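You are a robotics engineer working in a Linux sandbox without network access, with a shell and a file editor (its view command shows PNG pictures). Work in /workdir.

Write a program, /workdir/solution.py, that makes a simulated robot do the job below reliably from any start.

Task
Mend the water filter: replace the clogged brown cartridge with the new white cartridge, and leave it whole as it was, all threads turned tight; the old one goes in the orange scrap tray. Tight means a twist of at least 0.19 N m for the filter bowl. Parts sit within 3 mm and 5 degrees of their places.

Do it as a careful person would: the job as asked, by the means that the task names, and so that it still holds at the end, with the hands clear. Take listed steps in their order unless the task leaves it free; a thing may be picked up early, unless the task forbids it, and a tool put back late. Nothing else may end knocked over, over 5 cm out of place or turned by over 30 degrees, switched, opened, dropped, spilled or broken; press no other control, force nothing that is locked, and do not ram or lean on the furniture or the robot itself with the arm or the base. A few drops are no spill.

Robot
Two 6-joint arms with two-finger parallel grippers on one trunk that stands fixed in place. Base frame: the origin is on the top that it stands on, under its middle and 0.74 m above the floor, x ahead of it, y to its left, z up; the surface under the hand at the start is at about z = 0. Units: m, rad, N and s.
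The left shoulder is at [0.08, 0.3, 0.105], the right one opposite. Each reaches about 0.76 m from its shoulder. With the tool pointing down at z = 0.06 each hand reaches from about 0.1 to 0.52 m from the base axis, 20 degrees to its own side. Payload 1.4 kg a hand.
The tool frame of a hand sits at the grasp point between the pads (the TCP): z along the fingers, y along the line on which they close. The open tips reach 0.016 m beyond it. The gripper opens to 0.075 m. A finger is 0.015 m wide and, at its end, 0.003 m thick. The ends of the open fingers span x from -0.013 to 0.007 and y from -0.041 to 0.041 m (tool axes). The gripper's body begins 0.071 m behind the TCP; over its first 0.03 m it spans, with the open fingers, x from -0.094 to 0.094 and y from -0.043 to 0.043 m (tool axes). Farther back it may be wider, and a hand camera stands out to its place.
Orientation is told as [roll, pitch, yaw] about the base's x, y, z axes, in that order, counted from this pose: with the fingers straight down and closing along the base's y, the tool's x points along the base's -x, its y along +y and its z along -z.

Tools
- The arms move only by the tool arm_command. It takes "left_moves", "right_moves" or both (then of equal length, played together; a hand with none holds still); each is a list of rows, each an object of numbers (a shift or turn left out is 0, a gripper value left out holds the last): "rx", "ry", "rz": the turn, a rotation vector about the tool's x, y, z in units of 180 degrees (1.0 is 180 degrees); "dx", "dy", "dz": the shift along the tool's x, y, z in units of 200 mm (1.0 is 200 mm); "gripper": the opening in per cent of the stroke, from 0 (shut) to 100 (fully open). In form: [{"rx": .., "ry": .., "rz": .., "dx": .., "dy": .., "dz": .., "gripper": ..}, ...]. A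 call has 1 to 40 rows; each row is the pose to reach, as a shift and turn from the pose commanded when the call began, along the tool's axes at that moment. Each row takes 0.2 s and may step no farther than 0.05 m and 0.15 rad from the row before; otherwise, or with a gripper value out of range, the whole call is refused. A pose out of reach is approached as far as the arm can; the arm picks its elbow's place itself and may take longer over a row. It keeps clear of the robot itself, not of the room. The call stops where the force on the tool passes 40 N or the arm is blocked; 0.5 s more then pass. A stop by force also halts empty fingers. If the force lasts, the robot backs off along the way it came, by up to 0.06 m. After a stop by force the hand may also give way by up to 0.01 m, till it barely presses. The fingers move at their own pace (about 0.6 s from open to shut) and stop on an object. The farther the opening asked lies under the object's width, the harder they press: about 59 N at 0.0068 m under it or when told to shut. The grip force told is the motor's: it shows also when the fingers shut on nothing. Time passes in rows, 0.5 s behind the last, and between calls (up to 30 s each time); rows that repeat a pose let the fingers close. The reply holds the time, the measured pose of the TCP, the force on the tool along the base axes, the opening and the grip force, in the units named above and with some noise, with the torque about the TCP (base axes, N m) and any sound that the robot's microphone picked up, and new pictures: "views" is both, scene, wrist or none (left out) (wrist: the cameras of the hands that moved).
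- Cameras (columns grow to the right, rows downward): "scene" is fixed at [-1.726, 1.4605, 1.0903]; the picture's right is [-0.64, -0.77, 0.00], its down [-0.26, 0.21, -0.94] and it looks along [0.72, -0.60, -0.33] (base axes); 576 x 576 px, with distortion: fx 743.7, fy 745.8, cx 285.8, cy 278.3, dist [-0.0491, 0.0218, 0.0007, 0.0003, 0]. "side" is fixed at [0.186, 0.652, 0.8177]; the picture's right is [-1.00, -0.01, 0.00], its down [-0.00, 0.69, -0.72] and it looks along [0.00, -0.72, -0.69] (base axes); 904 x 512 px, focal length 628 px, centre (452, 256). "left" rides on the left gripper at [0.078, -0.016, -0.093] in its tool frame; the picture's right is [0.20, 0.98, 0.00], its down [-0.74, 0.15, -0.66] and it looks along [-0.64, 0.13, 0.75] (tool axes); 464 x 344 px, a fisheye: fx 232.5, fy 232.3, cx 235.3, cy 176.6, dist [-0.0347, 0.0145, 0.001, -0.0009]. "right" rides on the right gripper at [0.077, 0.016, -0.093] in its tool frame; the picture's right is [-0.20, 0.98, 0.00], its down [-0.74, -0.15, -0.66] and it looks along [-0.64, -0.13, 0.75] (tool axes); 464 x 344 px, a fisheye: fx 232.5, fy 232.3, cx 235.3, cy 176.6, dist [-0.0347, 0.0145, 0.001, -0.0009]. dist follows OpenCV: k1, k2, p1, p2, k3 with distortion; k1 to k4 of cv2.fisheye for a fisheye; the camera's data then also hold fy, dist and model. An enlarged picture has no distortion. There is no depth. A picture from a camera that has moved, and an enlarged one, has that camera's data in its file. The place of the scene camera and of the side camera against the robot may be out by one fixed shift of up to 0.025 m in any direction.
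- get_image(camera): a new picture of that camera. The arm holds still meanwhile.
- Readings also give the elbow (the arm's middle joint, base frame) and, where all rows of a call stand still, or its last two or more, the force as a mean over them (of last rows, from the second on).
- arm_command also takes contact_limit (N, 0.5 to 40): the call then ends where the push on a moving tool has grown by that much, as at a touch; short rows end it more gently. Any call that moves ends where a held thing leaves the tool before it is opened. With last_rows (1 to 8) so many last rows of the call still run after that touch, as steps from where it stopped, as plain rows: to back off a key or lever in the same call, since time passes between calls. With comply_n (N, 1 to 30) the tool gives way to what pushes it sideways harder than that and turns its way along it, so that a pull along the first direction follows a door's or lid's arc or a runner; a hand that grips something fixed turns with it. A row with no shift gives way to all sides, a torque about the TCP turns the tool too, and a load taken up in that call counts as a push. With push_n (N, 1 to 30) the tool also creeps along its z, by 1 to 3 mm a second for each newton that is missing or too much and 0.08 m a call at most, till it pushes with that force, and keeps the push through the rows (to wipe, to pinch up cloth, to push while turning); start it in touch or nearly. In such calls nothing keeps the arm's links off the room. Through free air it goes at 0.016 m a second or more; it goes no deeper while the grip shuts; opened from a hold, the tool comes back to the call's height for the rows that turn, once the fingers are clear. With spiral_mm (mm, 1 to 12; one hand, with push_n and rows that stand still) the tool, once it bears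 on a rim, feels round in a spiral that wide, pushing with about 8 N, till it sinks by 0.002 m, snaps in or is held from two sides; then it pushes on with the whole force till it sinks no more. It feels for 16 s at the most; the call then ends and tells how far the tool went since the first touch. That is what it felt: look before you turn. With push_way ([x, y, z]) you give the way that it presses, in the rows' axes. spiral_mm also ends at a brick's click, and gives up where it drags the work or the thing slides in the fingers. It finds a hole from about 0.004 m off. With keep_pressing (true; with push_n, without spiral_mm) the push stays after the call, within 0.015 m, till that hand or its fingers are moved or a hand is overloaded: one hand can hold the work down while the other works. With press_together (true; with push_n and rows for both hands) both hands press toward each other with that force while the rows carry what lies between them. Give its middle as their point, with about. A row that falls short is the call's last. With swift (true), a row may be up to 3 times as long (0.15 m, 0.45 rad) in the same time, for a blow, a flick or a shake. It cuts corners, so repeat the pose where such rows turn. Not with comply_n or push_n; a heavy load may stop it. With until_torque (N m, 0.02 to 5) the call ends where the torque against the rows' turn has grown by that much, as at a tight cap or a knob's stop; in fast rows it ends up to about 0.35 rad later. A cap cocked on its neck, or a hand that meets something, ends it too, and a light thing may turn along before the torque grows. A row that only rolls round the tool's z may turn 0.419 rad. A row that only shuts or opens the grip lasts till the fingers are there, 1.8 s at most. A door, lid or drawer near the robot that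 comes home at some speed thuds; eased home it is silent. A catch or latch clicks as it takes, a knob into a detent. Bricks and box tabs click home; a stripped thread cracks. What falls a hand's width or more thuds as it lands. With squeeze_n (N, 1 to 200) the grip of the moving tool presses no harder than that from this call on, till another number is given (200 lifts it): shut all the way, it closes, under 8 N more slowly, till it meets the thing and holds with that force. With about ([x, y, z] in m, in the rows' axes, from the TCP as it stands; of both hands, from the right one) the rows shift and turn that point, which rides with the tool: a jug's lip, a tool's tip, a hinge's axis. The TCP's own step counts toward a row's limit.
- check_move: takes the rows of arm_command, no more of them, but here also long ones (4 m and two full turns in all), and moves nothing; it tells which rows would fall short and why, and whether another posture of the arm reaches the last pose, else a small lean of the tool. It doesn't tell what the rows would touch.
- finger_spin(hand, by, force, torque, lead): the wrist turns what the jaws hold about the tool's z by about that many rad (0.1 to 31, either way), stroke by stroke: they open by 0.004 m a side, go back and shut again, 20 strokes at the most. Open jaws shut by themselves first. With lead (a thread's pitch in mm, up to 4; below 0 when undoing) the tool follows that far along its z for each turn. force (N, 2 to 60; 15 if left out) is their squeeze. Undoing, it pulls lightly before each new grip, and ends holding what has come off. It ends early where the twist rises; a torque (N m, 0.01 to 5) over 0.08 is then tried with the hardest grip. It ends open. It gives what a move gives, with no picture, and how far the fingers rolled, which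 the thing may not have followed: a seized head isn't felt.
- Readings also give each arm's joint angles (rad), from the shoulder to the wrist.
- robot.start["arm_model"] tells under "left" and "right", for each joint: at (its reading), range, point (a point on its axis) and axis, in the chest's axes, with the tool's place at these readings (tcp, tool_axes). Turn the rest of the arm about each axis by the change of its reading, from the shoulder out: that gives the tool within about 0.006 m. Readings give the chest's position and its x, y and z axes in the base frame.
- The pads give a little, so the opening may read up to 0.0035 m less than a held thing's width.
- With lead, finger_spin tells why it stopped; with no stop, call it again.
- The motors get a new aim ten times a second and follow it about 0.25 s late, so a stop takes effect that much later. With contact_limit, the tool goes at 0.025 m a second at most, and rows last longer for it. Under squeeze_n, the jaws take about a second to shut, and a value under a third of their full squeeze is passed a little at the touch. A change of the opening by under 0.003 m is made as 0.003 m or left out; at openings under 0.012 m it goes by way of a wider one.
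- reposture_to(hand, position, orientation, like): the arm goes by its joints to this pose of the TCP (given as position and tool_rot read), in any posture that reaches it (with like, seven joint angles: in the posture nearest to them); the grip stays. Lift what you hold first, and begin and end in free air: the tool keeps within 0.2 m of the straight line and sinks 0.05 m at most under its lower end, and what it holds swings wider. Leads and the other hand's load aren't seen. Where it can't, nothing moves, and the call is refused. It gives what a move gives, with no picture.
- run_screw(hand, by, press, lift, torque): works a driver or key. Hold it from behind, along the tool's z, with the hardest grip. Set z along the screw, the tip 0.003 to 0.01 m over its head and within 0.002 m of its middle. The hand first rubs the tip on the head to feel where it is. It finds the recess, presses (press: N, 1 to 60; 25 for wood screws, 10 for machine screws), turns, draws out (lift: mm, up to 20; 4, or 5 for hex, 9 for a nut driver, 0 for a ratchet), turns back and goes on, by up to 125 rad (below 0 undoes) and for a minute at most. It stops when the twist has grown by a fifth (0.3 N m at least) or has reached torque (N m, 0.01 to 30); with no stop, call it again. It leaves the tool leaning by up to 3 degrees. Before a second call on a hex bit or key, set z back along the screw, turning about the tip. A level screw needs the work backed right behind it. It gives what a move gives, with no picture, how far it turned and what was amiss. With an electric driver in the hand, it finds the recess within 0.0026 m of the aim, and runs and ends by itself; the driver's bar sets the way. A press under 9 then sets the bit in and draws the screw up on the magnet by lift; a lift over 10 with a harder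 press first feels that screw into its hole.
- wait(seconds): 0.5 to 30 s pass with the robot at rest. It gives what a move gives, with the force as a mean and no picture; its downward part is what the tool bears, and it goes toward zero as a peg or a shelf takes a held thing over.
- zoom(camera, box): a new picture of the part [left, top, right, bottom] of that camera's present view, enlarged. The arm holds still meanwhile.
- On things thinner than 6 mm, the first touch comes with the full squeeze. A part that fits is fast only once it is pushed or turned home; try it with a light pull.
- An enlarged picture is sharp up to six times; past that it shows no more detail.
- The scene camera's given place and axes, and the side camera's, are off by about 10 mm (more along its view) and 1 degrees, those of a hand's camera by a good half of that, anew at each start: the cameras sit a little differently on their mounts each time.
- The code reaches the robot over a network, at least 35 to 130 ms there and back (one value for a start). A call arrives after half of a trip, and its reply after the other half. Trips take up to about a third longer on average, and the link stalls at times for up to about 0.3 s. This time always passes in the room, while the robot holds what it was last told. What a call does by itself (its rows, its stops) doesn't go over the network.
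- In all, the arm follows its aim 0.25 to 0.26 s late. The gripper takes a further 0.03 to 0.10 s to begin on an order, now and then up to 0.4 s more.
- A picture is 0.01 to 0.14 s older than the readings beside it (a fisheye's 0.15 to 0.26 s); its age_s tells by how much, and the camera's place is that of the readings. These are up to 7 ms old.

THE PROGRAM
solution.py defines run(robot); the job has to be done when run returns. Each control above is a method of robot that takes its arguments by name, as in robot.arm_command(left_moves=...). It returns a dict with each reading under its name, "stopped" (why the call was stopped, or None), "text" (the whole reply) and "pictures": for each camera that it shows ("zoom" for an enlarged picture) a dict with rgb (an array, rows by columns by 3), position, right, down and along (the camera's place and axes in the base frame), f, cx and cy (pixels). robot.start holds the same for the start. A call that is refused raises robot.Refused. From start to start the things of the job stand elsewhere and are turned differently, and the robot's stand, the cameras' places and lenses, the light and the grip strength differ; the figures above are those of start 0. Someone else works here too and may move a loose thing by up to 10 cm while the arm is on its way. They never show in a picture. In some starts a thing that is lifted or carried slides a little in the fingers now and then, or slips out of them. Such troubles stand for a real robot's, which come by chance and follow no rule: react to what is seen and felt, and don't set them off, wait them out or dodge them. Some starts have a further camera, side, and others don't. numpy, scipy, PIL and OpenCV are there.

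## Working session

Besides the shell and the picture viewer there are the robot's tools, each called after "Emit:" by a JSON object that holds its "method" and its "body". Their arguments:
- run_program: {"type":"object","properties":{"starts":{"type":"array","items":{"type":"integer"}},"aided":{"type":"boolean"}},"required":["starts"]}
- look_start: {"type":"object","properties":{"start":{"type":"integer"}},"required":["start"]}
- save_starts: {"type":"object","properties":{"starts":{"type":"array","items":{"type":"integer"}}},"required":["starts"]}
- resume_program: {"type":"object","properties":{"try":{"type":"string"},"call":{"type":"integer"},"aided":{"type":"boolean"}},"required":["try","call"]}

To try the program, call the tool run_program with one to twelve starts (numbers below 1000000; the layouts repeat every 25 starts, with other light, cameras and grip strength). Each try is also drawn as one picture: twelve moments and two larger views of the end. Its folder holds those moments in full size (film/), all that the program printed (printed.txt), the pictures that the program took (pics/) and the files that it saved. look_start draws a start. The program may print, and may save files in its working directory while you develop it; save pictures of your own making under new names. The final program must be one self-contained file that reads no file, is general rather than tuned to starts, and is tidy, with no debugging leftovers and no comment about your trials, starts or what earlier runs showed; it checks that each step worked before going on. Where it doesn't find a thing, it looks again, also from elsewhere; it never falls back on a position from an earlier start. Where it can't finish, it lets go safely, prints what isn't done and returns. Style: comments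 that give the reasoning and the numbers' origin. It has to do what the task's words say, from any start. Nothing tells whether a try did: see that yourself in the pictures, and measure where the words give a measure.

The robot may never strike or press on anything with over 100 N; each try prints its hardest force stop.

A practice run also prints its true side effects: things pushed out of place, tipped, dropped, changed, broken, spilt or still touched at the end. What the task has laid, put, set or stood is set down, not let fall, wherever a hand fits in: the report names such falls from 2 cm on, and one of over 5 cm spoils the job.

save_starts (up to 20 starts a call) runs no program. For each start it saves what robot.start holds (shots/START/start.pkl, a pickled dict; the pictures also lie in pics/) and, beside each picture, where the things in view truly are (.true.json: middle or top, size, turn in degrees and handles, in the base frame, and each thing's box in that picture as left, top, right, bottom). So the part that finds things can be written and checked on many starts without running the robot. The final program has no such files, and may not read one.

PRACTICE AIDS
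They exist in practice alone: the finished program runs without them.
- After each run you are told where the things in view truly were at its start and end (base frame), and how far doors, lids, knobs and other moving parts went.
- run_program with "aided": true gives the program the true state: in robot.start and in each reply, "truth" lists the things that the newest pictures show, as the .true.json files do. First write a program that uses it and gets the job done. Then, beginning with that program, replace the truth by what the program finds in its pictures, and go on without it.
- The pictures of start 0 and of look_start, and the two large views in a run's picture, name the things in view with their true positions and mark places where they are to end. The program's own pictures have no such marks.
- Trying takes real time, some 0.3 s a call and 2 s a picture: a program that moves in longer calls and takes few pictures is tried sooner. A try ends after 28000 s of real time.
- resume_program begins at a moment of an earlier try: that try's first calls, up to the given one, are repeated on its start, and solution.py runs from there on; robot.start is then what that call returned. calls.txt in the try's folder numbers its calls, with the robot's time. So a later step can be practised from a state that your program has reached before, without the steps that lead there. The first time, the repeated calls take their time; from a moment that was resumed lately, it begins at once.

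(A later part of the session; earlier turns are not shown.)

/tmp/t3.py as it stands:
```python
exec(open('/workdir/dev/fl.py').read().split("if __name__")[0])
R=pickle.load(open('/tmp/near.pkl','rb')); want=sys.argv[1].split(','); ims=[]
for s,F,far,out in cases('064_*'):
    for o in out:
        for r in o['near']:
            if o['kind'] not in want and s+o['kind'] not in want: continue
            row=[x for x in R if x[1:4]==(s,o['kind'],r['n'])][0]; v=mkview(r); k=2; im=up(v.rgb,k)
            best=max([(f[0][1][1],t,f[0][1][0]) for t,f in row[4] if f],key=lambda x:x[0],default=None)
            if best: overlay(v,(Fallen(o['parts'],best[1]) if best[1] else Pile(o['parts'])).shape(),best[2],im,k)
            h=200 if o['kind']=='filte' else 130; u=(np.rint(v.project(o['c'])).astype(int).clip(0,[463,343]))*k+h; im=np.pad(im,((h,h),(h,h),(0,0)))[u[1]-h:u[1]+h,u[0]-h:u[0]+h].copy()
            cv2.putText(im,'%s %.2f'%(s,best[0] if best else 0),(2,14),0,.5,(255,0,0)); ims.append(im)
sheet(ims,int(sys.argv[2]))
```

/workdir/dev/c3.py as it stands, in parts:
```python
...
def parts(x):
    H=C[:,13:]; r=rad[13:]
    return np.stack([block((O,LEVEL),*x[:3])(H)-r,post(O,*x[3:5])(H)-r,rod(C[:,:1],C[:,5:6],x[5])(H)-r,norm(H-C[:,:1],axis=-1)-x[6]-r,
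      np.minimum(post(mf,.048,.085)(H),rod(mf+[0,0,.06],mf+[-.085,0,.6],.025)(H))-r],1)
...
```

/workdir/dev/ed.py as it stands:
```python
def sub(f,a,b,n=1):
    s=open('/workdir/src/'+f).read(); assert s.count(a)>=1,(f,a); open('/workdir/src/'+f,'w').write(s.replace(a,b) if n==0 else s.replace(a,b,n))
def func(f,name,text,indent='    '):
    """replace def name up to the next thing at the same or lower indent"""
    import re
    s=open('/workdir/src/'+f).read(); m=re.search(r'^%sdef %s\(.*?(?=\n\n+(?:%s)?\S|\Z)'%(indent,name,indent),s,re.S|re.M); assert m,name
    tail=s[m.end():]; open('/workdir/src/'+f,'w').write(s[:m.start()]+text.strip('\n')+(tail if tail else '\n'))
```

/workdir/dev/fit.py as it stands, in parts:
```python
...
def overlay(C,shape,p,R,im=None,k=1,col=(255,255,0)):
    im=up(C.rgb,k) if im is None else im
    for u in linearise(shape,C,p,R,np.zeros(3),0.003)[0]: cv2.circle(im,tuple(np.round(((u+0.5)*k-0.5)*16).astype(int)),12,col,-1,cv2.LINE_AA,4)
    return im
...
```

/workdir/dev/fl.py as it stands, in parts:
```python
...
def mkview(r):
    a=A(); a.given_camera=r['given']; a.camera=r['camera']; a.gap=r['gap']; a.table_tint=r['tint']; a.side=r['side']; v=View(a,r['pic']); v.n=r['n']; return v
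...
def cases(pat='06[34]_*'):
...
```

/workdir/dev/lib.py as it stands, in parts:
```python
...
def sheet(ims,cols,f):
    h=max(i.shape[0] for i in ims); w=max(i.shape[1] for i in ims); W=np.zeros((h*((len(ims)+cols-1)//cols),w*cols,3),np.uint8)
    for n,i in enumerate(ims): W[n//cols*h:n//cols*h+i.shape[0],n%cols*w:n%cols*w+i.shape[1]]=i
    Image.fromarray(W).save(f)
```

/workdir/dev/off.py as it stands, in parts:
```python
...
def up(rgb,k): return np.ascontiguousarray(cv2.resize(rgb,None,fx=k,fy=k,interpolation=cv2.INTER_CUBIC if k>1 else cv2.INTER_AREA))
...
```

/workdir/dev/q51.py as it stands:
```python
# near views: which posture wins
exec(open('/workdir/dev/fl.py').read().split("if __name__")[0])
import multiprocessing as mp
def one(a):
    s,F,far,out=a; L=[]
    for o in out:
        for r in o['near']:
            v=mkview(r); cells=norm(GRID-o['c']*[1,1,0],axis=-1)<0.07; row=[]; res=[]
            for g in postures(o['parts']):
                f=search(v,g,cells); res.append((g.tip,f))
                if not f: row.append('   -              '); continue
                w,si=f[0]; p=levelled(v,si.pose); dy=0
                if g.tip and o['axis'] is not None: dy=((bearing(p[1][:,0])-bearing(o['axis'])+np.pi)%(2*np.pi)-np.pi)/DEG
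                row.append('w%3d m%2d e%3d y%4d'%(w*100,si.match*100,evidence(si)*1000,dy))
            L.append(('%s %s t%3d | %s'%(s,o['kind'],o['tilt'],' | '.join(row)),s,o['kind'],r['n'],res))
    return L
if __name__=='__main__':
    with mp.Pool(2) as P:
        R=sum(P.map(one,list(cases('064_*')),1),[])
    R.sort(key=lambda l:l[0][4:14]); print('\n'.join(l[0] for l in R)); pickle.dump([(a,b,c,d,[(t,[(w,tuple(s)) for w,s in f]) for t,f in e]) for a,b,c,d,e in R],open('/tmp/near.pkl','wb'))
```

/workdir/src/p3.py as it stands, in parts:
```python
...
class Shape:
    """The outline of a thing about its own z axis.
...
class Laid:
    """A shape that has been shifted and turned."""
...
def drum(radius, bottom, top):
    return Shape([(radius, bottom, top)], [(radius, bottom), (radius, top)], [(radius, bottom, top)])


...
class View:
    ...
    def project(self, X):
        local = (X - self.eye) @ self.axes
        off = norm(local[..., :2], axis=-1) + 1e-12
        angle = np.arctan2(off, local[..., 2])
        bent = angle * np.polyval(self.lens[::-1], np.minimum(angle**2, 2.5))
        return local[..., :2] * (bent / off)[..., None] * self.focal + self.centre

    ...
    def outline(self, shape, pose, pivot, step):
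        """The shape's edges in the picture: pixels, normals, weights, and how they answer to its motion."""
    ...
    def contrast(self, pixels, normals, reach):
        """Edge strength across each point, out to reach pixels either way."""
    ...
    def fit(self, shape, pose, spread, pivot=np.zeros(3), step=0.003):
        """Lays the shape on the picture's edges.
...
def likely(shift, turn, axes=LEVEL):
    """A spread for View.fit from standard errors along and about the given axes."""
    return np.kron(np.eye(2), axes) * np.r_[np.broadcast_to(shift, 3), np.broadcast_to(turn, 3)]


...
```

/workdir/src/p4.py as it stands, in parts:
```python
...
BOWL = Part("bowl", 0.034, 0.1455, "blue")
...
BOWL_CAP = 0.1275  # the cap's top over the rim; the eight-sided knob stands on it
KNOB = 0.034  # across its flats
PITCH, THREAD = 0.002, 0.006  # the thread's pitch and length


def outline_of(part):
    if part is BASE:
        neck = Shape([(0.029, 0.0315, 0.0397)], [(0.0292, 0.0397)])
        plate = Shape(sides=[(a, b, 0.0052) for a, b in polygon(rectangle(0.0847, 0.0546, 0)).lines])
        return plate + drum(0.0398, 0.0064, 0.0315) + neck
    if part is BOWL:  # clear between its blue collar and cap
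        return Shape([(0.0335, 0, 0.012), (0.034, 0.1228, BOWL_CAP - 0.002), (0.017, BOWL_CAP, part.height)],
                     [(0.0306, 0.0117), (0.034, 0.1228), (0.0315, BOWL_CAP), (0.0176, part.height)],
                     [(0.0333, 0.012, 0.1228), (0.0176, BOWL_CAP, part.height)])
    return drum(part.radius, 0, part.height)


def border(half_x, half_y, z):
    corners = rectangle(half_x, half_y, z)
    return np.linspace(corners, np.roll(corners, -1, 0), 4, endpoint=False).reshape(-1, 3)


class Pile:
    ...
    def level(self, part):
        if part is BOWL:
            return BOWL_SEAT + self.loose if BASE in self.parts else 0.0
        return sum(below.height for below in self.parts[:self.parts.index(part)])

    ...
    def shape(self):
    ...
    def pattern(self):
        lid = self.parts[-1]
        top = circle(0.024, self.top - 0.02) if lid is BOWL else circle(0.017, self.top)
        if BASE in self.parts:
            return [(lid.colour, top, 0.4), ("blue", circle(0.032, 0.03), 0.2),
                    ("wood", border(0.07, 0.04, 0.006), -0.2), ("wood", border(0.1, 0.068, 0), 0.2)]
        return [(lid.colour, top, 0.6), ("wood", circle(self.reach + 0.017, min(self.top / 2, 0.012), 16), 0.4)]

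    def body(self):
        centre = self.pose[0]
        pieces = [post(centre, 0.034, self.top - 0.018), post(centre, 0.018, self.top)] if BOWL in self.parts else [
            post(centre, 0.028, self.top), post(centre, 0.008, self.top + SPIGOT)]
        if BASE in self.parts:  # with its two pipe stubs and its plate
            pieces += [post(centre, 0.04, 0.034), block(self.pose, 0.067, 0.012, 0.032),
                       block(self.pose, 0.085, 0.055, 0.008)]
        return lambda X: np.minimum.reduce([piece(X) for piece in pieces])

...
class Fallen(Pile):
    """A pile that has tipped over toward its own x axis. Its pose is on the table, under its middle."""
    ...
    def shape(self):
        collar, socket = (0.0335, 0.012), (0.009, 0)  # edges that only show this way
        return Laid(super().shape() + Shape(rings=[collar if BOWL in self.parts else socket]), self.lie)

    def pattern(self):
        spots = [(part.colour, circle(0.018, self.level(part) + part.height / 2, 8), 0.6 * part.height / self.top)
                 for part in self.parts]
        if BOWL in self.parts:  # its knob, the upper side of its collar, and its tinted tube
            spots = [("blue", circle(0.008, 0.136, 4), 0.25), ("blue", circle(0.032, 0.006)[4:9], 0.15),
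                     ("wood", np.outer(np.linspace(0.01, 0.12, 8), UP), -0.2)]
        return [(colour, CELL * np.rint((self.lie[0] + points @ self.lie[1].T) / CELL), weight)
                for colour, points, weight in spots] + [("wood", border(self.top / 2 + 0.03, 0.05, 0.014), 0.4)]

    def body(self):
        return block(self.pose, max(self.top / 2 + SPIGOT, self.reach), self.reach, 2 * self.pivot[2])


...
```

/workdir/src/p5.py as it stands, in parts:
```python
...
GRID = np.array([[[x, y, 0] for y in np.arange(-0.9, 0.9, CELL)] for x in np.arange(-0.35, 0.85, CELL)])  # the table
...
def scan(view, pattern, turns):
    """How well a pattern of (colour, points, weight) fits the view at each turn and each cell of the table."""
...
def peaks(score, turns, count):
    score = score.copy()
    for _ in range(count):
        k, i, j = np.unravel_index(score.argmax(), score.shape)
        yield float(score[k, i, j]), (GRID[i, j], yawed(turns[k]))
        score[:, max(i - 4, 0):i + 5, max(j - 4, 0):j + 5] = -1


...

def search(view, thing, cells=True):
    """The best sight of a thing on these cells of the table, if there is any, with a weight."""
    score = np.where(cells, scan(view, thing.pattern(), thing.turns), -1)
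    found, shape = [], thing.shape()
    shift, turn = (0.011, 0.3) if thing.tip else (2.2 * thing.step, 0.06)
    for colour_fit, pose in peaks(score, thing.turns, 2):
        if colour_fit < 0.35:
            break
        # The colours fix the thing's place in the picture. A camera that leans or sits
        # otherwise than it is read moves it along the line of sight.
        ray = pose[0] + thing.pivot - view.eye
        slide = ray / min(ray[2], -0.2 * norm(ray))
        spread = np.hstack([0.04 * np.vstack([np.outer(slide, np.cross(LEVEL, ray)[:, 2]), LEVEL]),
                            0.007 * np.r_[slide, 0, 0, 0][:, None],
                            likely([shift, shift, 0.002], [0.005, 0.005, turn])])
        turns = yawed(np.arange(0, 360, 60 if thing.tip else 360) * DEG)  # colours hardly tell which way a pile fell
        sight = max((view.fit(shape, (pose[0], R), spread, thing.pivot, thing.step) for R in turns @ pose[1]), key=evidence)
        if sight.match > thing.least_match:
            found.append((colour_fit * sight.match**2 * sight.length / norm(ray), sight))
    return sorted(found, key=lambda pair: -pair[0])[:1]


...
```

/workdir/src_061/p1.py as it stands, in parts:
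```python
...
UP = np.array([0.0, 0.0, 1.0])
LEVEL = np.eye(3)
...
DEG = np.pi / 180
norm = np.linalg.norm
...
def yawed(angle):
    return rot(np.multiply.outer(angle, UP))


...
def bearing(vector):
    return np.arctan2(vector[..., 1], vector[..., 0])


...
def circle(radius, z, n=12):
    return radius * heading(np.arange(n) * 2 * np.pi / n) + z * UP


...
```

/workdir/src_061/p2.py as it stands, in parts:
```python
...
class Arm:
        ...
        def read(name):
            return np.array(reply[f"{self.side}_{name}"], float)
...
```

View /workdir/pics/m.png

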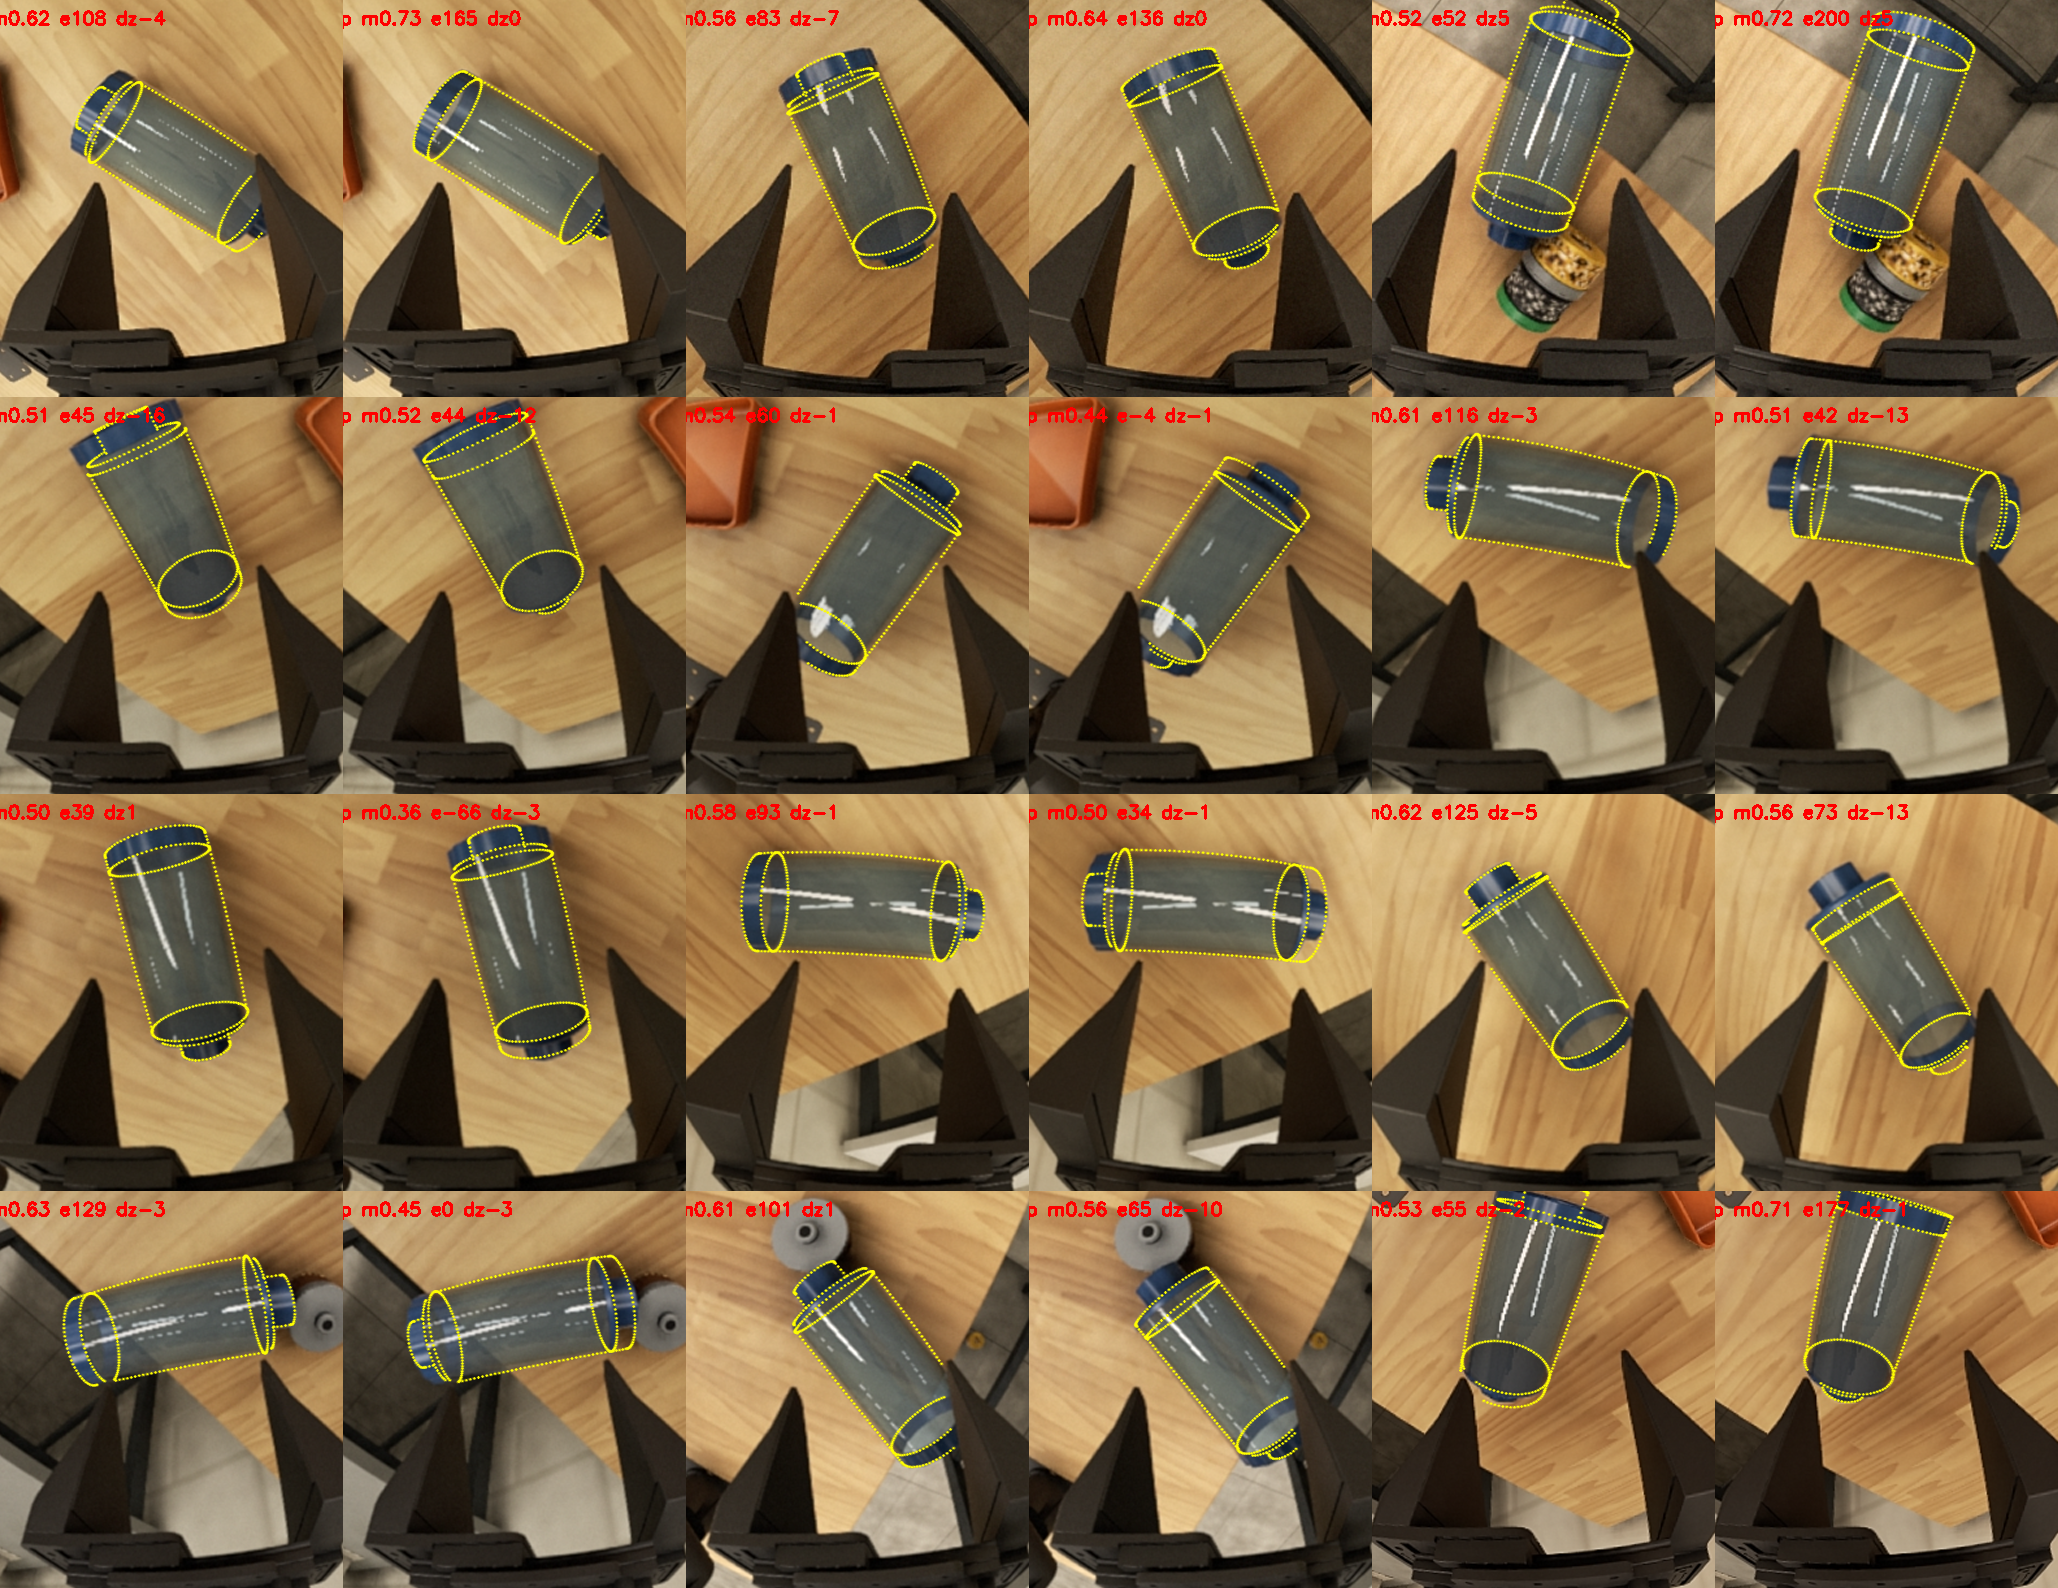

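```bash
cd /workdir && cat > /tmp/t5.py <<'E'
exec(open('/workdir/dev/fl.py').read().split("if __name__")[0])
import multiprocessing as mp
def one(a):
    s,F,far,out=a; L=[]
    for o in out:
        if o['kind']!='filte': continue
        for r in o['near']:
            v=mkview(r); g=Fallen([BOWL],np.pi/2); cells=norm(GRID-o['c']*[1,1,0],axis=-1)<0.07
            cf,pose=next(peaks(np.where(cells,scan(v,g.pattern(),g.turns),-1),g.turns,1)); S=[]
            sh=g.shape(); sh.shape.walls=sh.shape.walls[1:]
            for flip in(0,np.pi):
                R=pose[1]@yawed(flip); ray=pose[0]+g.pivot-v.eye; ray/=norm(ray)
                S+=[v.fit(sh,(pose[0]+d*ray+a*R[:,0],R),likely(0.005,[0.05,0.05,0.15]),g.pivot) for d in(-0.01,0,0.01) for a in(-0.012,0,0.012)]
            b=max(S,key=evidence); row=[]
            for rad in np.arange(0.027,0.0361,0.001):
                px,n,w,_=v.outline(Laid(Shape(walls=[(rad,0.02,0.115)]),g.lie),b.pose,np.zeros(3),0.003); row.append(v.contrast(px,n,0).mean()*1000)
            L.append('%s m%.2f dz%3d '%(s,b.match,(b.pose[0]+b.pose[1]@g.pivot)[2]*1000-34)+' '.join('%3d'%x for x in row))
    return L
if __name__=='__main__':
    with mp.Pool(2) as P: R=sum(P.map(one,list(cases('064_*')),1),[])
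    print(' '*16+' '.join('%3d'%x for x in range(27,37))); print('\n'.join(R))
E
OMP_NUM_THREADS=1 python3 /tmp/t5.py
```

```text
                 27  28  29  30  31  32  33  34  35  36
379 m0.69 dz  0  64  81  85  93  96 100 108 116  78  21
381 m0.63 dz  0  62 100  99 117 133 120 127 120  63  22
382 m0.73 dz  4  59  80  77  77  93  83  89 100  50  27
383 m0.58 dz  0  79  91 106 134 132 120 102  62  26  13
383 m0.73 dz -1  74  86  94 123 130 123 106  67  35  16
385 m0.74 dz -3  42  59  72  94 114 119 116  91  50  27
385 m0.67 dz  1  61  82  93 102 106 104  95  65  38  18
391 m0.65 dz -1  46  60  67  90 115 122 122  92  46  23
391 m0.67 dz -5  71  89  93 106 120 116 110  97  62  31
394 m0.71 dz -3  52  63  76 105 119 126 132 114  72  42
394 m0.75 dz  1  60  80  91 116 138 115  95  98  59  31
399 m0.63 dz -1  73  99 100 107 106 108 137 113  46  19
```

```bash
cd /workdir && cat > /tmp/e1.py <<'E'
exec(open('dev/ed.py').read())
func('p5.py','search','''
def search(view, thing, cells=True):
    """The best sight of a thing on these cells of the table, if there is any, with a weight."""
    score = np.where(cells, scan(view, thing.pattern(), thing.turns), -1)
    # Colours only hint at which way a pile fell, so for that each sixth of the circle is tried.
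    sectors, shift, turn = (6, 0.008, 0.2) if thing.tip else (1, 2.2 * thing.step, 0.06)
    found, shape = [], thing.shape()
    for colour_fit, pose in itertools.chain(*map(peaks, np.split(score, sectors), np.split(thing.turns, sectors))):
        # The colours fix the thing's place in the picture. A camera that leans or sits
        # otherwise than it is read moves it along the line of sight.
        ray = pose[0] + thing.pivot - view.eye
        slide = ray / min(ray[2], -0.2 * norm(ray))
        spread = np.hstack([0.04 * np.vstack([np.outer(slide, np.cross(LEVEL, ray)[:, 2]), LEVEL]),
                            0.007 * np.r_[slide, 0, 0, 0][:, None], likely([shift, shift, 0.002], [0.005, 0.005, turn])])
        sight = view.fit(shape, pose, spread, thing.pivot, thing.step)
        if sight.match > thing.least_match:
            found.append((colour_fit * sight.match**2 * sight.length / norm(ray), sight))
    return sorted(found, key=lambda pair: -pair[0])[:1]
''','')
func('p5.py','peaks','''
def peaks(score, turns):
    """The two best poses at which the colours fit well enough."""
    score = score.copy()
    for _ in range(2):
        k, i, j = np.unravel_index(score.argmax(), score.shape)
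        if score[k, i, j] >= 0.35:
            yield float(score[k, i, j]), (GRID[i, j], yawed(turns[k]))
        score[:, max(i - 4, 0):i + 5, max(j - 4, 0):j + 5] = -1
''','')
sub('p4.py','''        collar, socket = (0.0335, 0.012), (0.009, 0)  # edges that only show this way
        return Laid(super().shape() + Shape(rings=[collar if BOWL in self.parts else socket]), self.lie)''','''        if BOWL in self.parts:  # the flanks of its tube blur into the wood
            return Laid(drum(0.0335, 0, 0.012) + LID, self.lie)
        return Laid(super().shape() + Shape(rings=[(0.009, 0)]), self.lie)  # with the socket''')
sub('p4.py','''def outline_of(part):''','''LID = Shape([(0.034, 0.1228, BOWL_CAP - 0.002), (0.017, BOWL_CAP, BOWL.height)],  # the bowl's cap and knob
            [(0.034, 0.1228), (0.0315, BOWL_CAP), (0.0176, BOWL.height)], [(0.0176, BOWL_CAP, BOWL.height)])


def outline_of(part):''')
sub('p4.py','''THREAD = 0.002, 0.006  # the thread's pitch and length


LID''','''THREAD = 0.002, 0.006  # the thread's pitch and length
LID''')
s=open('src/p4.py').read()
a=s.index('        return Shape([(0.0335, 0, 0.012), (0.034'); b=s.index('    return drum(part.radius, 0, part.height)')
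s=s[:a]+'''        return Shape([(0.0335, 0, 0.012)], [(0.0306, 0.0117)], [(0.0333, 0.012, 0.1228)]) + LID
'''+s[b:]
open('src/p4.py','w').write(s)
E
python3 /tmp/e1.py; time OMP_NUM_THREADS=1 python3 dev/q51.py | cut -c1-110; python3 /tmp/t3.py filte 4
```

```text
387 carbo t 86 |    -               | w 24 m56 e 33 y-178 |    -               |    -              
378 carbo t 87 |    -               | w 32 m62 e 53 y-178 |    -               |    -              
379 carbo t 88 |    -               | w 65 m78 e132 y  -5 |    -               |    -              
379 carbo t 88 |    -               | w 26 m54 e 36 y 174 |    -               |    -              
381 carbo t 88 |    -               | w 42 m84 e122 y   0 |    -               |    -              
383 carbo t 88 |    -               | w 44 m65 e 83 y  -1 |    -               |    -              
383 carbo t 88 |    -               | w 46 m76 e 99 y  -1 |    -               |    -              
389 carbo t 88 |    -               | w 37 m62 e 71 y 179 |    -               |    -              
382 carbo t 90 |    -               | w 44 m76 e 98 y-178 |    -               |    -              
385 carbo t 90 |    -               | w 49 m73 e 86 y   2 |    -               |    -              
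394 clogg t  0 | w 89 m78 e125 y   0 |    -               |    -               |    -              
394 clogg t  0 | w 83 m91 e123 y   0 |    -               |    -               |    -              
401 clogg t  0 | w 73 m89 e119 y   0 |    -               |    -               |    -              
381 clogg t 86 |    -               | w 97 m77 e139 y   0 |    -               |    -              
378 clogg t 87 |    -               | w 49 m59 e 44 y   1 |    -               |    -              
378 clogg t 87 |    -               | w 92 m80 e142 y   1 |    -               |    -              
385 clogg t 87 |    -               | w 46 m63 e 75 y   2 |    -               |    -              
385 clogg t 87 |    -               | w 36 m57 e 39 y   1 |    -               |    -              
387 clogg t 87 |    -               | w 68 m74 e124 y   0 |    -               |    -              
387 clogg t 87 |    -               | w 46 m65 e 62 y   0 |    -               |    -              
399 clogg t 88 |    -               | w 55 m69 e103 y  -2 |    -               |    -              
399 clogg t 88 |    -               | w 51 m66 e 66 y  -3 |    -               |    -              
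389 clogg t161 |    -               |    -               |    -               |    -              
389 clogg t161 |    -               |    -               |    -               |    -              
379 filte t 90 |    -               | w 54 m67 e 89 y   0
381 filte t 90 |    -               | w 65 m61 e 81 y   0
382 filte t 90 |    -               | w 79 m70 e137 y   0
383 filte t 90 |    -               | w 38 m58 e 61 y   0
383 filte t 90 |    -               | w 92 m72 e128 y   0
385 filte t 90 |    -               | w112 m73 e140 y   0
385 filte t 90 |    -               | w 94 m65 e105 y   0
391 filte t 90 |    -               | w 77 m61 e 88 y   0
391 filte t 90 |    -               | w 78 m66 e108 y   0
394 filte t 90 |    -               | w 70 m69 e126 y   0
394 filte t 90 |    -               | w 61 m73 e126 y   0
399 filte t 90 |    -               | w 42 m57 e 60 y   0
381 resin t 87 |    -               | w 36 m75 e 93 y   0 |    -               |    -              
382 resin t 87 |    -               | w 42 m86 e123 y   1 |    -               |    -              
383 resin t 87 |    -               | w 77 m79 e141 y   0 |    -               |    -              
383 resin t 87 |    -               | w 38 m72 e 84 y   1 |    -               |    -              
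387 resin t 87 |    -               | w 53 m71 e 83 y  -1 |    -               |    -              
389 resin t 87 |    -               | w 29 m71 e 82 y   0 |    -               |    -              
379 resin t 88 |    -               | w 68 m82 e108 y  -2 |    -               |    -              
379 resin t 88 |    -               | w 55 m72 e 84 y  -2 |    -               |    -              
383 white t  0 | w100 m98 e128 y   0 |    -               | w 83 m78 e100 y   0 | w 77 m79 e 93 y   0
385 white t  0 | w102 m86 e123 y   0 |    -               | w 43 m57 e 34 y   0 | w102 m81 e117 y   0
385 white t  0 | w 75 m91 e 97 y   0 |    -               | w 90 m81 e109 y   0 | w 72 m80 e 86 y   0
391 white t  0 | w105 m84 e116 y   0 |    -               | w 52 m59 e 43 y   0 | w 89 m74 e 94 y   0
391 white t  0 | w 87 m87 e113 y   0 |    -               | w 81 m78 e102 y   0 | w 83 m81 e107 y   0
399 white t  0 | w 90 m93 e124 y   0 |    -               | w 72 m78 e 93 y   0 | w 77 m79 e 99 y   0
401 white t  0 | w 91 m81 e105 y   0 |    -               | w 56 m69 e 58 y   0 | w 91 m76 e 98 y   0
401 white t  0 | w 93 m96 e127 y   0 | w 32 m51 e 18 y   0 | w 76 m75 e 91 y   0 | w 84 m82 e104 y   0
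381 white t180 | w105 m84 e117 y   0 |    -               | w 64 m66 e 60 y   0 | w139 m91 e149 y   0
381 white t180 | w 82 m85 e 98 y   0 |    -               | w101 m86 e117 y   0 | w120 m95 e138 y   0
387 white t180 | w 99 m84 e117 y   0 |    -               | w 41 m51 e 20 y   0 | w134 m92 e154 y   0
387 white t180 | w 76 m85 e101 y   0 |    -               | w109 m94 e138 y   0 | w111 m95 e143 y   0
real	0m29.276s
user	0m52.342s
sys	0m4.007s
```

View /workdir/pics/m.png

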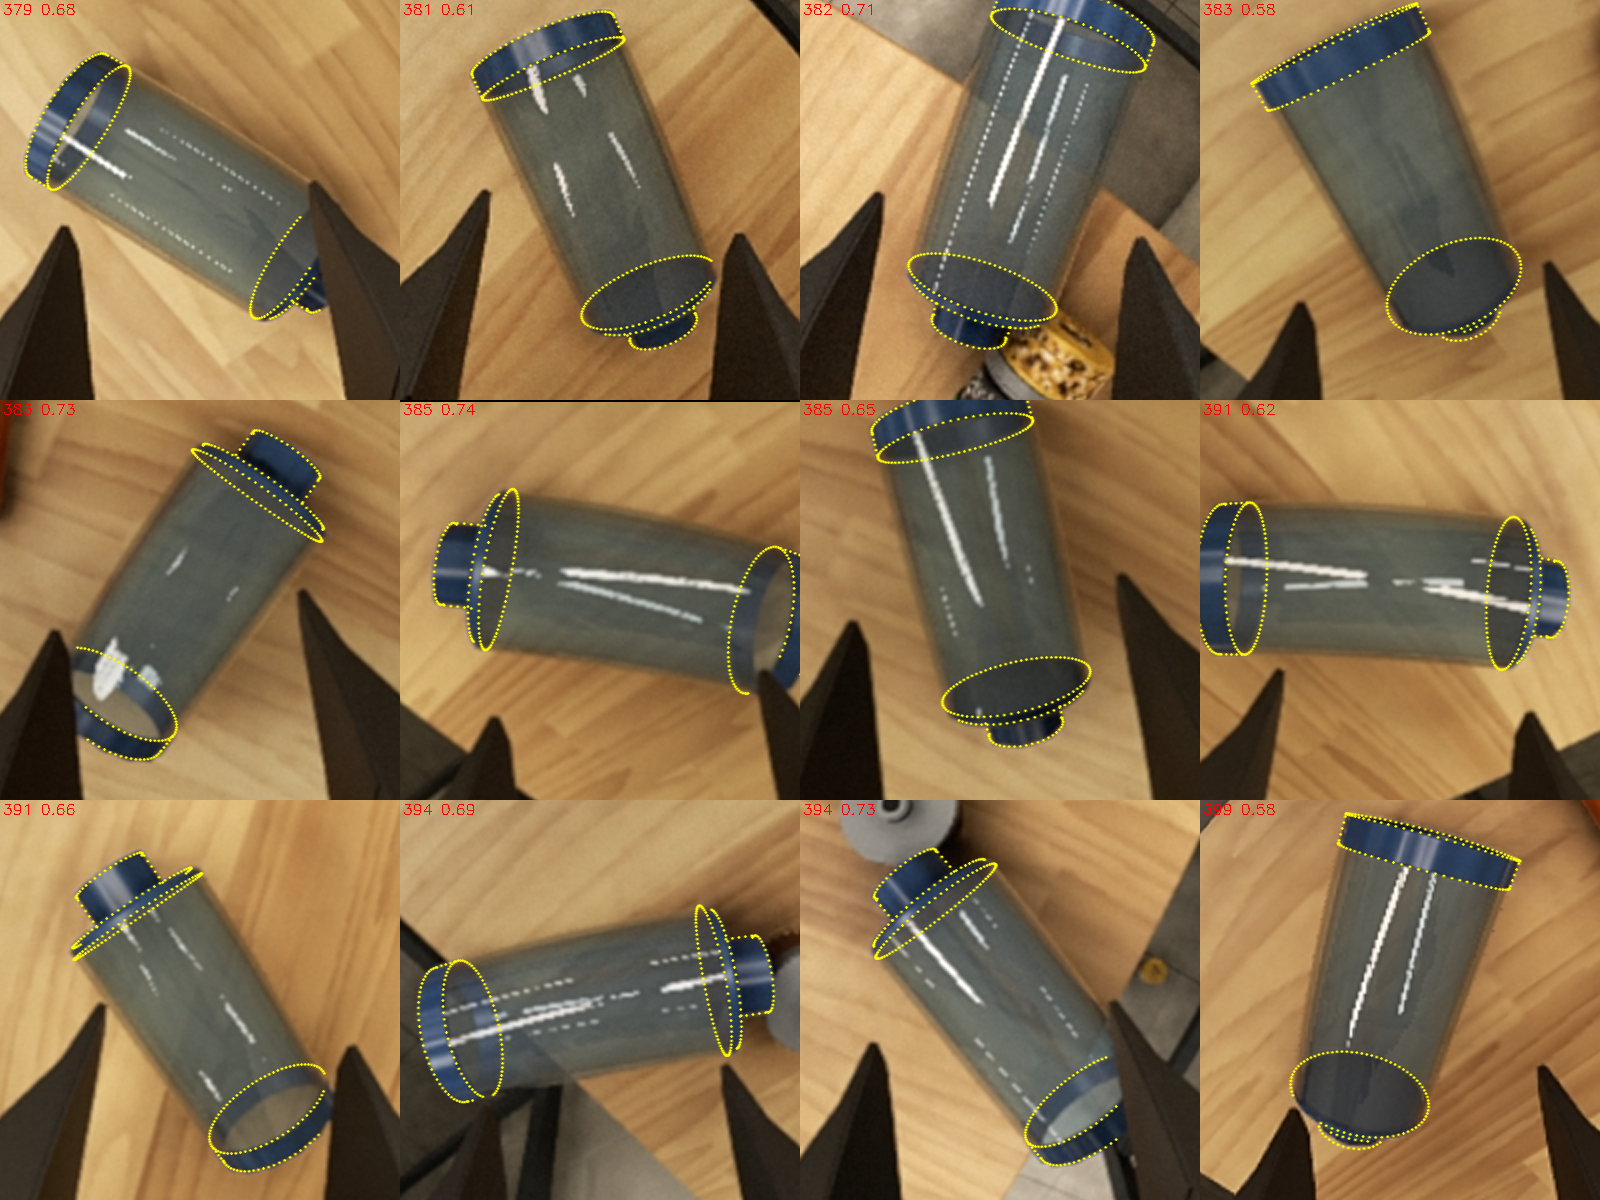

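```bash
cd /workdir && cat > /tmp/t6.py <<'E'
exec(open('/workdir/dev/fl.py').read().split("if __name__")[0])
ims=[]
for s,F,far,out in cases('064_*'):
    for o in out:
        if s+o['kind'] not in('387carbo','378carbo','389carbo','382carbo','389clogg'): continue
        r=o['near'][0]; v=mkview(r); g=Fallen(o['parts'],(161 if o['tilt']>100 else 86)*DEG); cells=norm(GRID-o['c']*[1,1,0],axis=-1)<0.07
        sc=np.where(cells,scan(v,g.pattern(),g.turns),-1); t0=bearing(o['axis'])
        print(s,o['kind'],'true',int(t0/DEG)%360,(sc.max((1,2))*100).astype(int))
        for cf,pose in [next(peaks(a,b),(0,None)) for a,b in zip(np.split(sc,6),np.split(g.turns,6))]:
            im=up(v.rgb,2)
            if pose:
                si=v.fit(g.shape(),pose,likely([.008,.008,.007],[.04,.04,.2]),g.pivot)
                overlay(v,g.shape(),pose,im,2,(255,0,255)); overlay(v,g.shape(),si.pose,im,2)
            h=130; u=(np.rint(v.project(o['c'])).astype(int))*2+h; im=np.pad(im,((h,h),(h,h),(0,0)))[u[1]-h:u[1]+h,u[0]-h:u[0]+h].copy()
            if pose: cv2.putText(im,'%s c%.2f m%.2f y%d'%(s,cf,si.match,((bearing(pose[1][:,0])-t0)/DEG+180)%360-180),(2,14),0,.5,(255,0,0))
            ims.append(im)
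sheet(ims,6)
E
python3 /tmp/t6.py
```

```text
378 carbo true 156 [46 53 58 56 47 54 59 54 58 60 61 56 45 42 43 47 36 56]
382 carbo true 270 [58 54 50 49 37 43 40 42 44 50 55 51 57 53 63 70 60 61]
387 carbo true 180 [53 47 41 47 58 60 65 59 60 60 62 74 57 52 57 58 40 44]
389 carbo true 90 [52 62 56 62 62 62 60 47 53 52 49 41 42 48 47 50 55 67]
389 clogg true 261 [27 28 26 23 37 28 22 39 30 31 30 30 24 25 34 25 29 29]
```

View /workdir/pics/m.png

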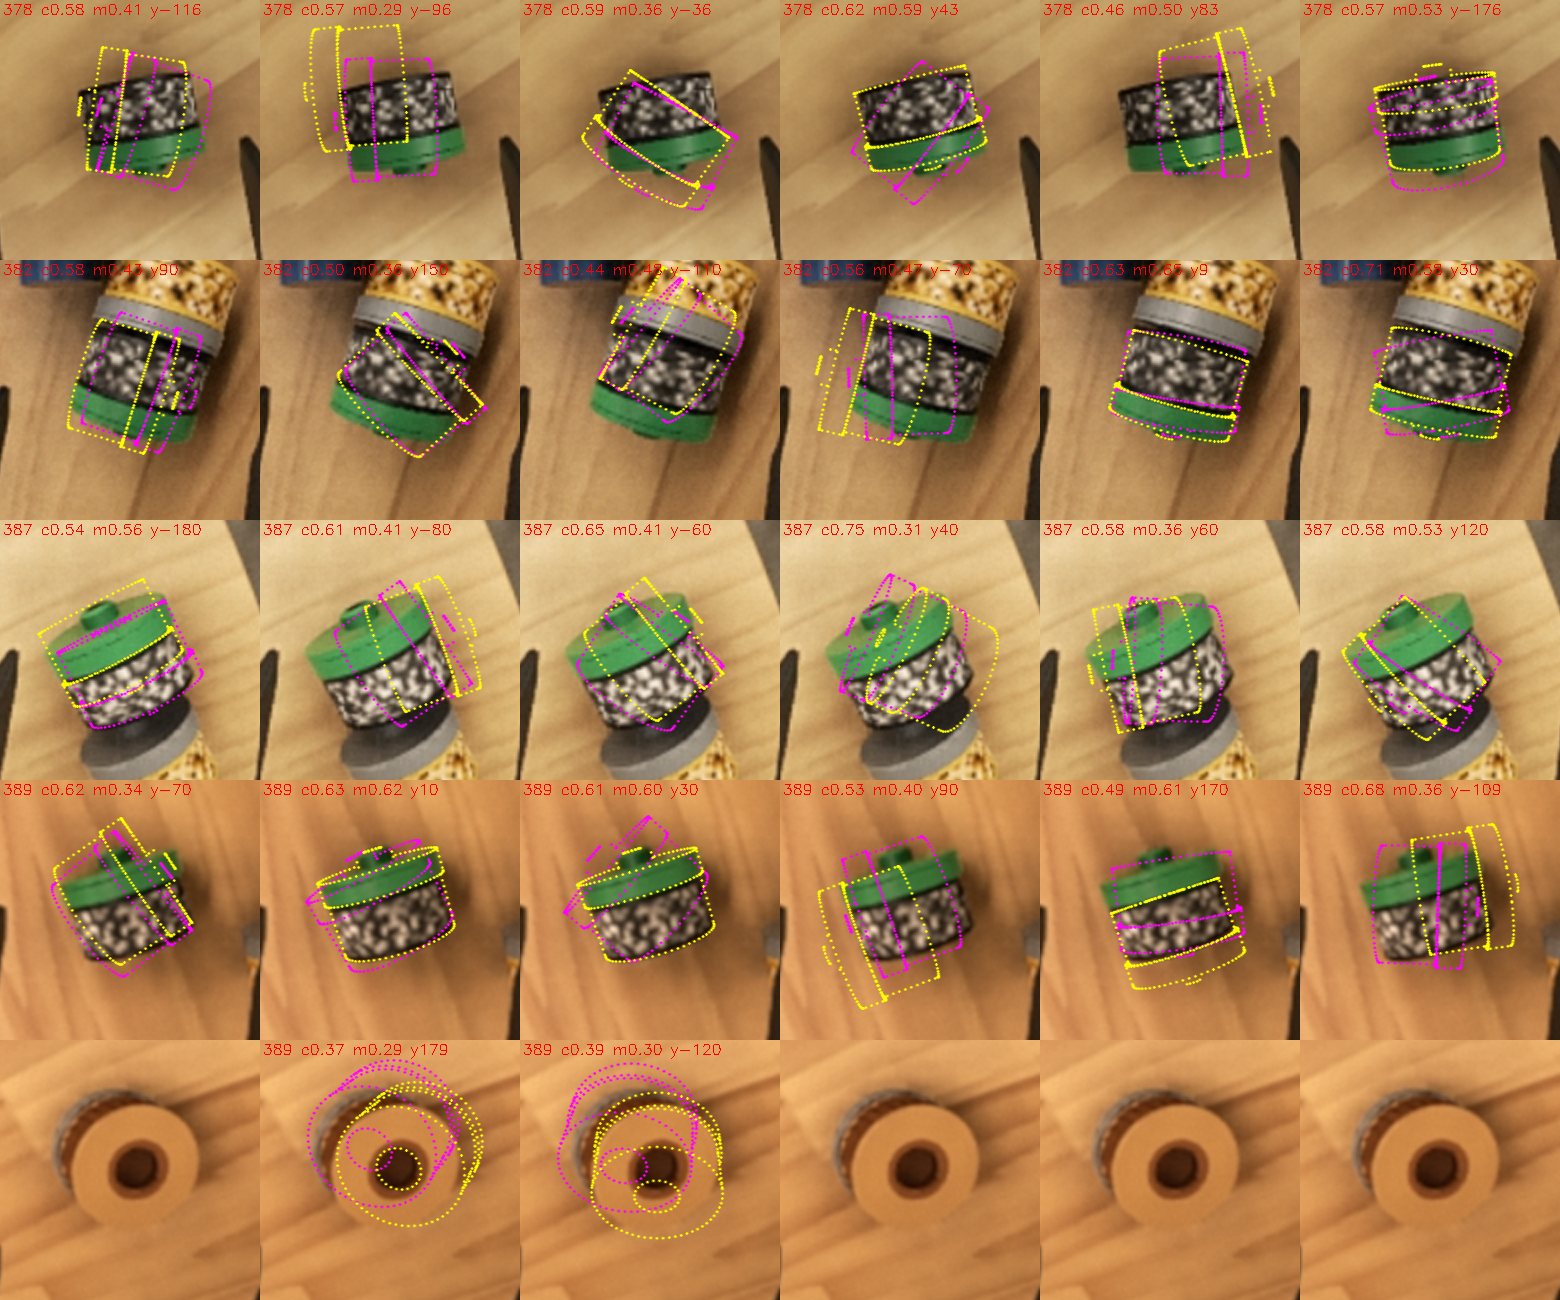

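```bash
cd /workdir && cat > /tmp/e1.py <<'E'
exec(open('dev/ed.py').read())
s=open('src/p4.py').read()
a=s.index('        spots = [(part.colour'); b=s.index('    def body(self):',a)
s=s[:a]+'''        def crest(radius, z):
            return circle(radius, z, 18)[7:12]

        if BOWL in self.parts:  # its knob, its collar and its tinted tube
            spots = [("blue", circle(0.008, 0.136, 4), 0.25), ("blue", crest(0.0335, 0.006), 0.15),
                     ("wood", np.outer(np.linspace(0.01, 0.12, 8), UP), -0.2)]
        elif self.tip > np.pi / 2:
            spots = [(self.parts[0].colour, circle(0.018, 0), 0.6)]
        else:
            spots = [(part.colour, crest(part.radius, self.level(part) + part.height / 2), 0.6 / len(self.parts))
                     for part in self.parts]
        laid = [(colour, (self.lie[0] + points @ self.lie[1].T).round(3), weight) for colour, points, weight in spots]
        return laid + [("wood", border(self.top / 2 + 0.03, 0.05, 0.014), 0.4)]

'''+s[b:]
open('src/p4.py','w').write(s)
sub('p5.py','(6, 0.008, 0.2)','(6, 0.008, 0.3)')
E
python3 /tmp/e1.py; time OMP_NUM_THREADS=1 python3 dev/q51.py | cut -c1-110; python3 /tmp/t6.py
```

```text
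387 carbo t 86 |    -               | w 81 m84 e127 y   0 | w 23 m51 e 18 y-171 |    -              
378 carbo t 87 |    -               | w 82 m87 e127 y   1 |    -               |    -              
379 carbo t 88 |    -               | w 85 m83 e152 y  -5 |    -               |    -              
379 carbo t 88 |    -               | w 37 m67 e 70 y  -6 |    -               |    -              
381 carbo t 88 |    -               | w 45 m85 e126 y   0 |    -               |    -              
383 carbo t 88 |    -               | w 53 m65 e 81 y  -1 |    -               |    -              
383 carbo t 88 |    -               | w 53 m80 e111 y  -1 |    -               |    -              
389 carbo t 88 |    -               | w 38 m63 e 57 y  -1 |    -               |    -              
382 carbo t 90 |    -               | w 40 m63 e 54 y   3 |    -               |    -              
385 carbo t 90 |    -               | w 59 m70 e 94 y   2 |    -               |    -              
394 clogg t  0 | w 89 m78 e125 y   0 |    -               |    -               |    -              
394 clogg t  0 | w 83 m91 e123 y   0 |    -               |    -               |    -              
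401 clogg t  0 | w 73 m89 e119 y   0 |    -               |    -               |    -              
381 clogg t 86 |    -               | w 61 m75 e 94 y   0 |    -               |    -              
378 clogg t 87 |    -               | w 58 m60 e 50 y   1 |    -               |    -              
378 clogg t 87 |    -               | w 84 m72 e107 y   2 |    -               |    -              
385 clogg t 87 |    -               | w 58 m63 e 74 y   2 |    -               |    -              
385 clogg t 87 |    -               | w 32 m54 e 30 y   1 |    -               |    -              
387 clogg t 87 |    -               | w 73 m70 e103 y   0 | w 30 m51 e 18 y  -6 |    -              
387 clogg t 87 |    -               | w 40 m64 e 59 y   0 |    -               |    -              
399 clogg t 88 |    -               | w 73 m70 e107 y  -3 |    -               |    -              
399 clogg t 88 |    -               | w 55 m68 e 73 y  -3 |    -               |    -              
389 clogg t161 |    -               |    -               | w 50 m62 e 84 y   1 |    -              
389 clogg t161 |    -               |    -               | w 51 m62 e 84 y  -5 | w 35 m65 e 63 y -80
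379 filte t 90 |    -               | w 54 m66 e 86 y   0
381 filte t 90 |    -               | w 64 m60 e 77 y   0
382 filte t 90 |    -               | w 69 m70 e133 y   0
383 filte t 90 |    -               | w 36 m58 e 61 y   0
383 filte t 90 |    -               | w 91 m72 e126 y   0
385 filte t 90 |    -               | w105 m68 e116 y   0
385 filte t 90 |    -               | w 94 m65 e109 y   0
391 filte t 90 |    -               | w 77 m62 e 91 y   0
391 filte t 90 |    -               | w 78 m63 e107 y   0
394 filte t 90 |    -               | w 60 m65 e107 y   0
394 filte t 90 |    -               | w 61 m71 e120 y   0
399 filte t 90 |    -               | w 32 m54 e 46 y   0
381 resin t 87 |    -               | w 42 m75 e 92 y   0 |    -               |    -              
382 resin t 87 |    -               | w 40 m85 e119 y   1 |    -               |    -              
383 resin t 87 |    -               | w 69 m78 e136 y   0 |    -               |    -              
383 resin t 87 |    -               | w 31 m70 e 77 y   1 |    -               |    -              
387 resin t 87 |    -               | w 45 m73 e 90 y  -1 |    -               |    -              
389 resin t 87 |    -               | w 33 m72 e 84 y   0 |    -               |    -              
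379 resin t 88 |    -               | w 55 m82 e109 y  -2 |    -               |    -              
379 resin t 88 |    -               | w 39 m70 e 78 y  -1 |    -               |    -              
383 white t  0 | w100 m98 e128 y   0 |    -               | w 84 m78 e100 y   0 | w 77 m80 e 95 y   0
385 white t  0 | w102 m86 e123 y   0 |    -               | w 45 m57 e 37 y   0 | w101 m80 e116 y   0
385 white t  0 | w 75 m91 e 97 y   0 |    -               | w 91 m82 e110 y   0 | w 72 m80 e 86 y   0
391 white t  0 | w105 m84 e116 y   0 |    -               | w 49 m59 e 40 y   0 | w 93 m76 e101 y   0
391 white t  0 | w 87 m87 e113 y   0 |    -               | w 77 m79 e 98 y   0 | w 82 m80 e105 y   0
399 white t  0 | w 90 m93 e124 y   0 |    -               | w 72 m75 e 92 y   0 | w 77 m79 e 99 y   0
401 white t  0 | w 91 m81 e105 y   0 |    -               | w 54 m67 e 55 y   0 | w 88 m74 e 94 y   0
401 white t  0 | w 93 m96 e127 y   0 |    -               | w 79 m77 e 97 y   0 | w 85 m83 e106 y   0
381 white t180 | w105 m84 e117 y   0 |    -               | w 70 m68 e 69 y   0 | w140 m92 e151 y   0
381 white t180 | w 82 m85 e 98 y   0 |    -               | w105 m87 e121 y   0 | w120 m95 e138 y   0
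387 white t180 | w 99 m84 e117 y   0 |    -               | w 46 m57 e 35 y   0 | w138 m93 e156 y   0
387 white t180 | w 76 m85 e101 y   0 |    -               | w114 m93 e142 y   0 | w113 m95 e143 y   0
378 carbo true 156 [31 38 49 44 45 48 67 65 74 60 67 49 40 44 44 30 32 33]
382 carbo true 270 [39 37 30 29 23 26 19 19 30 30 48 44 64 59 69 61 52 52]
387 carbo true 180 [44 46 35 39 53 45 54 54 72 65 63 63 50 46 44 38 41 45]
389 carbo true 90 [53 50 57 58 63 65 63 61 44 49 48 34 30 33 36 33 41 54]
389 clogg true 261 [43 55 40 44 46 51 41 48 46 47 45 51 45 46 43 42 51 46]
real	0m35.988s
user	1m3.874s
sys	0m5.099s
```

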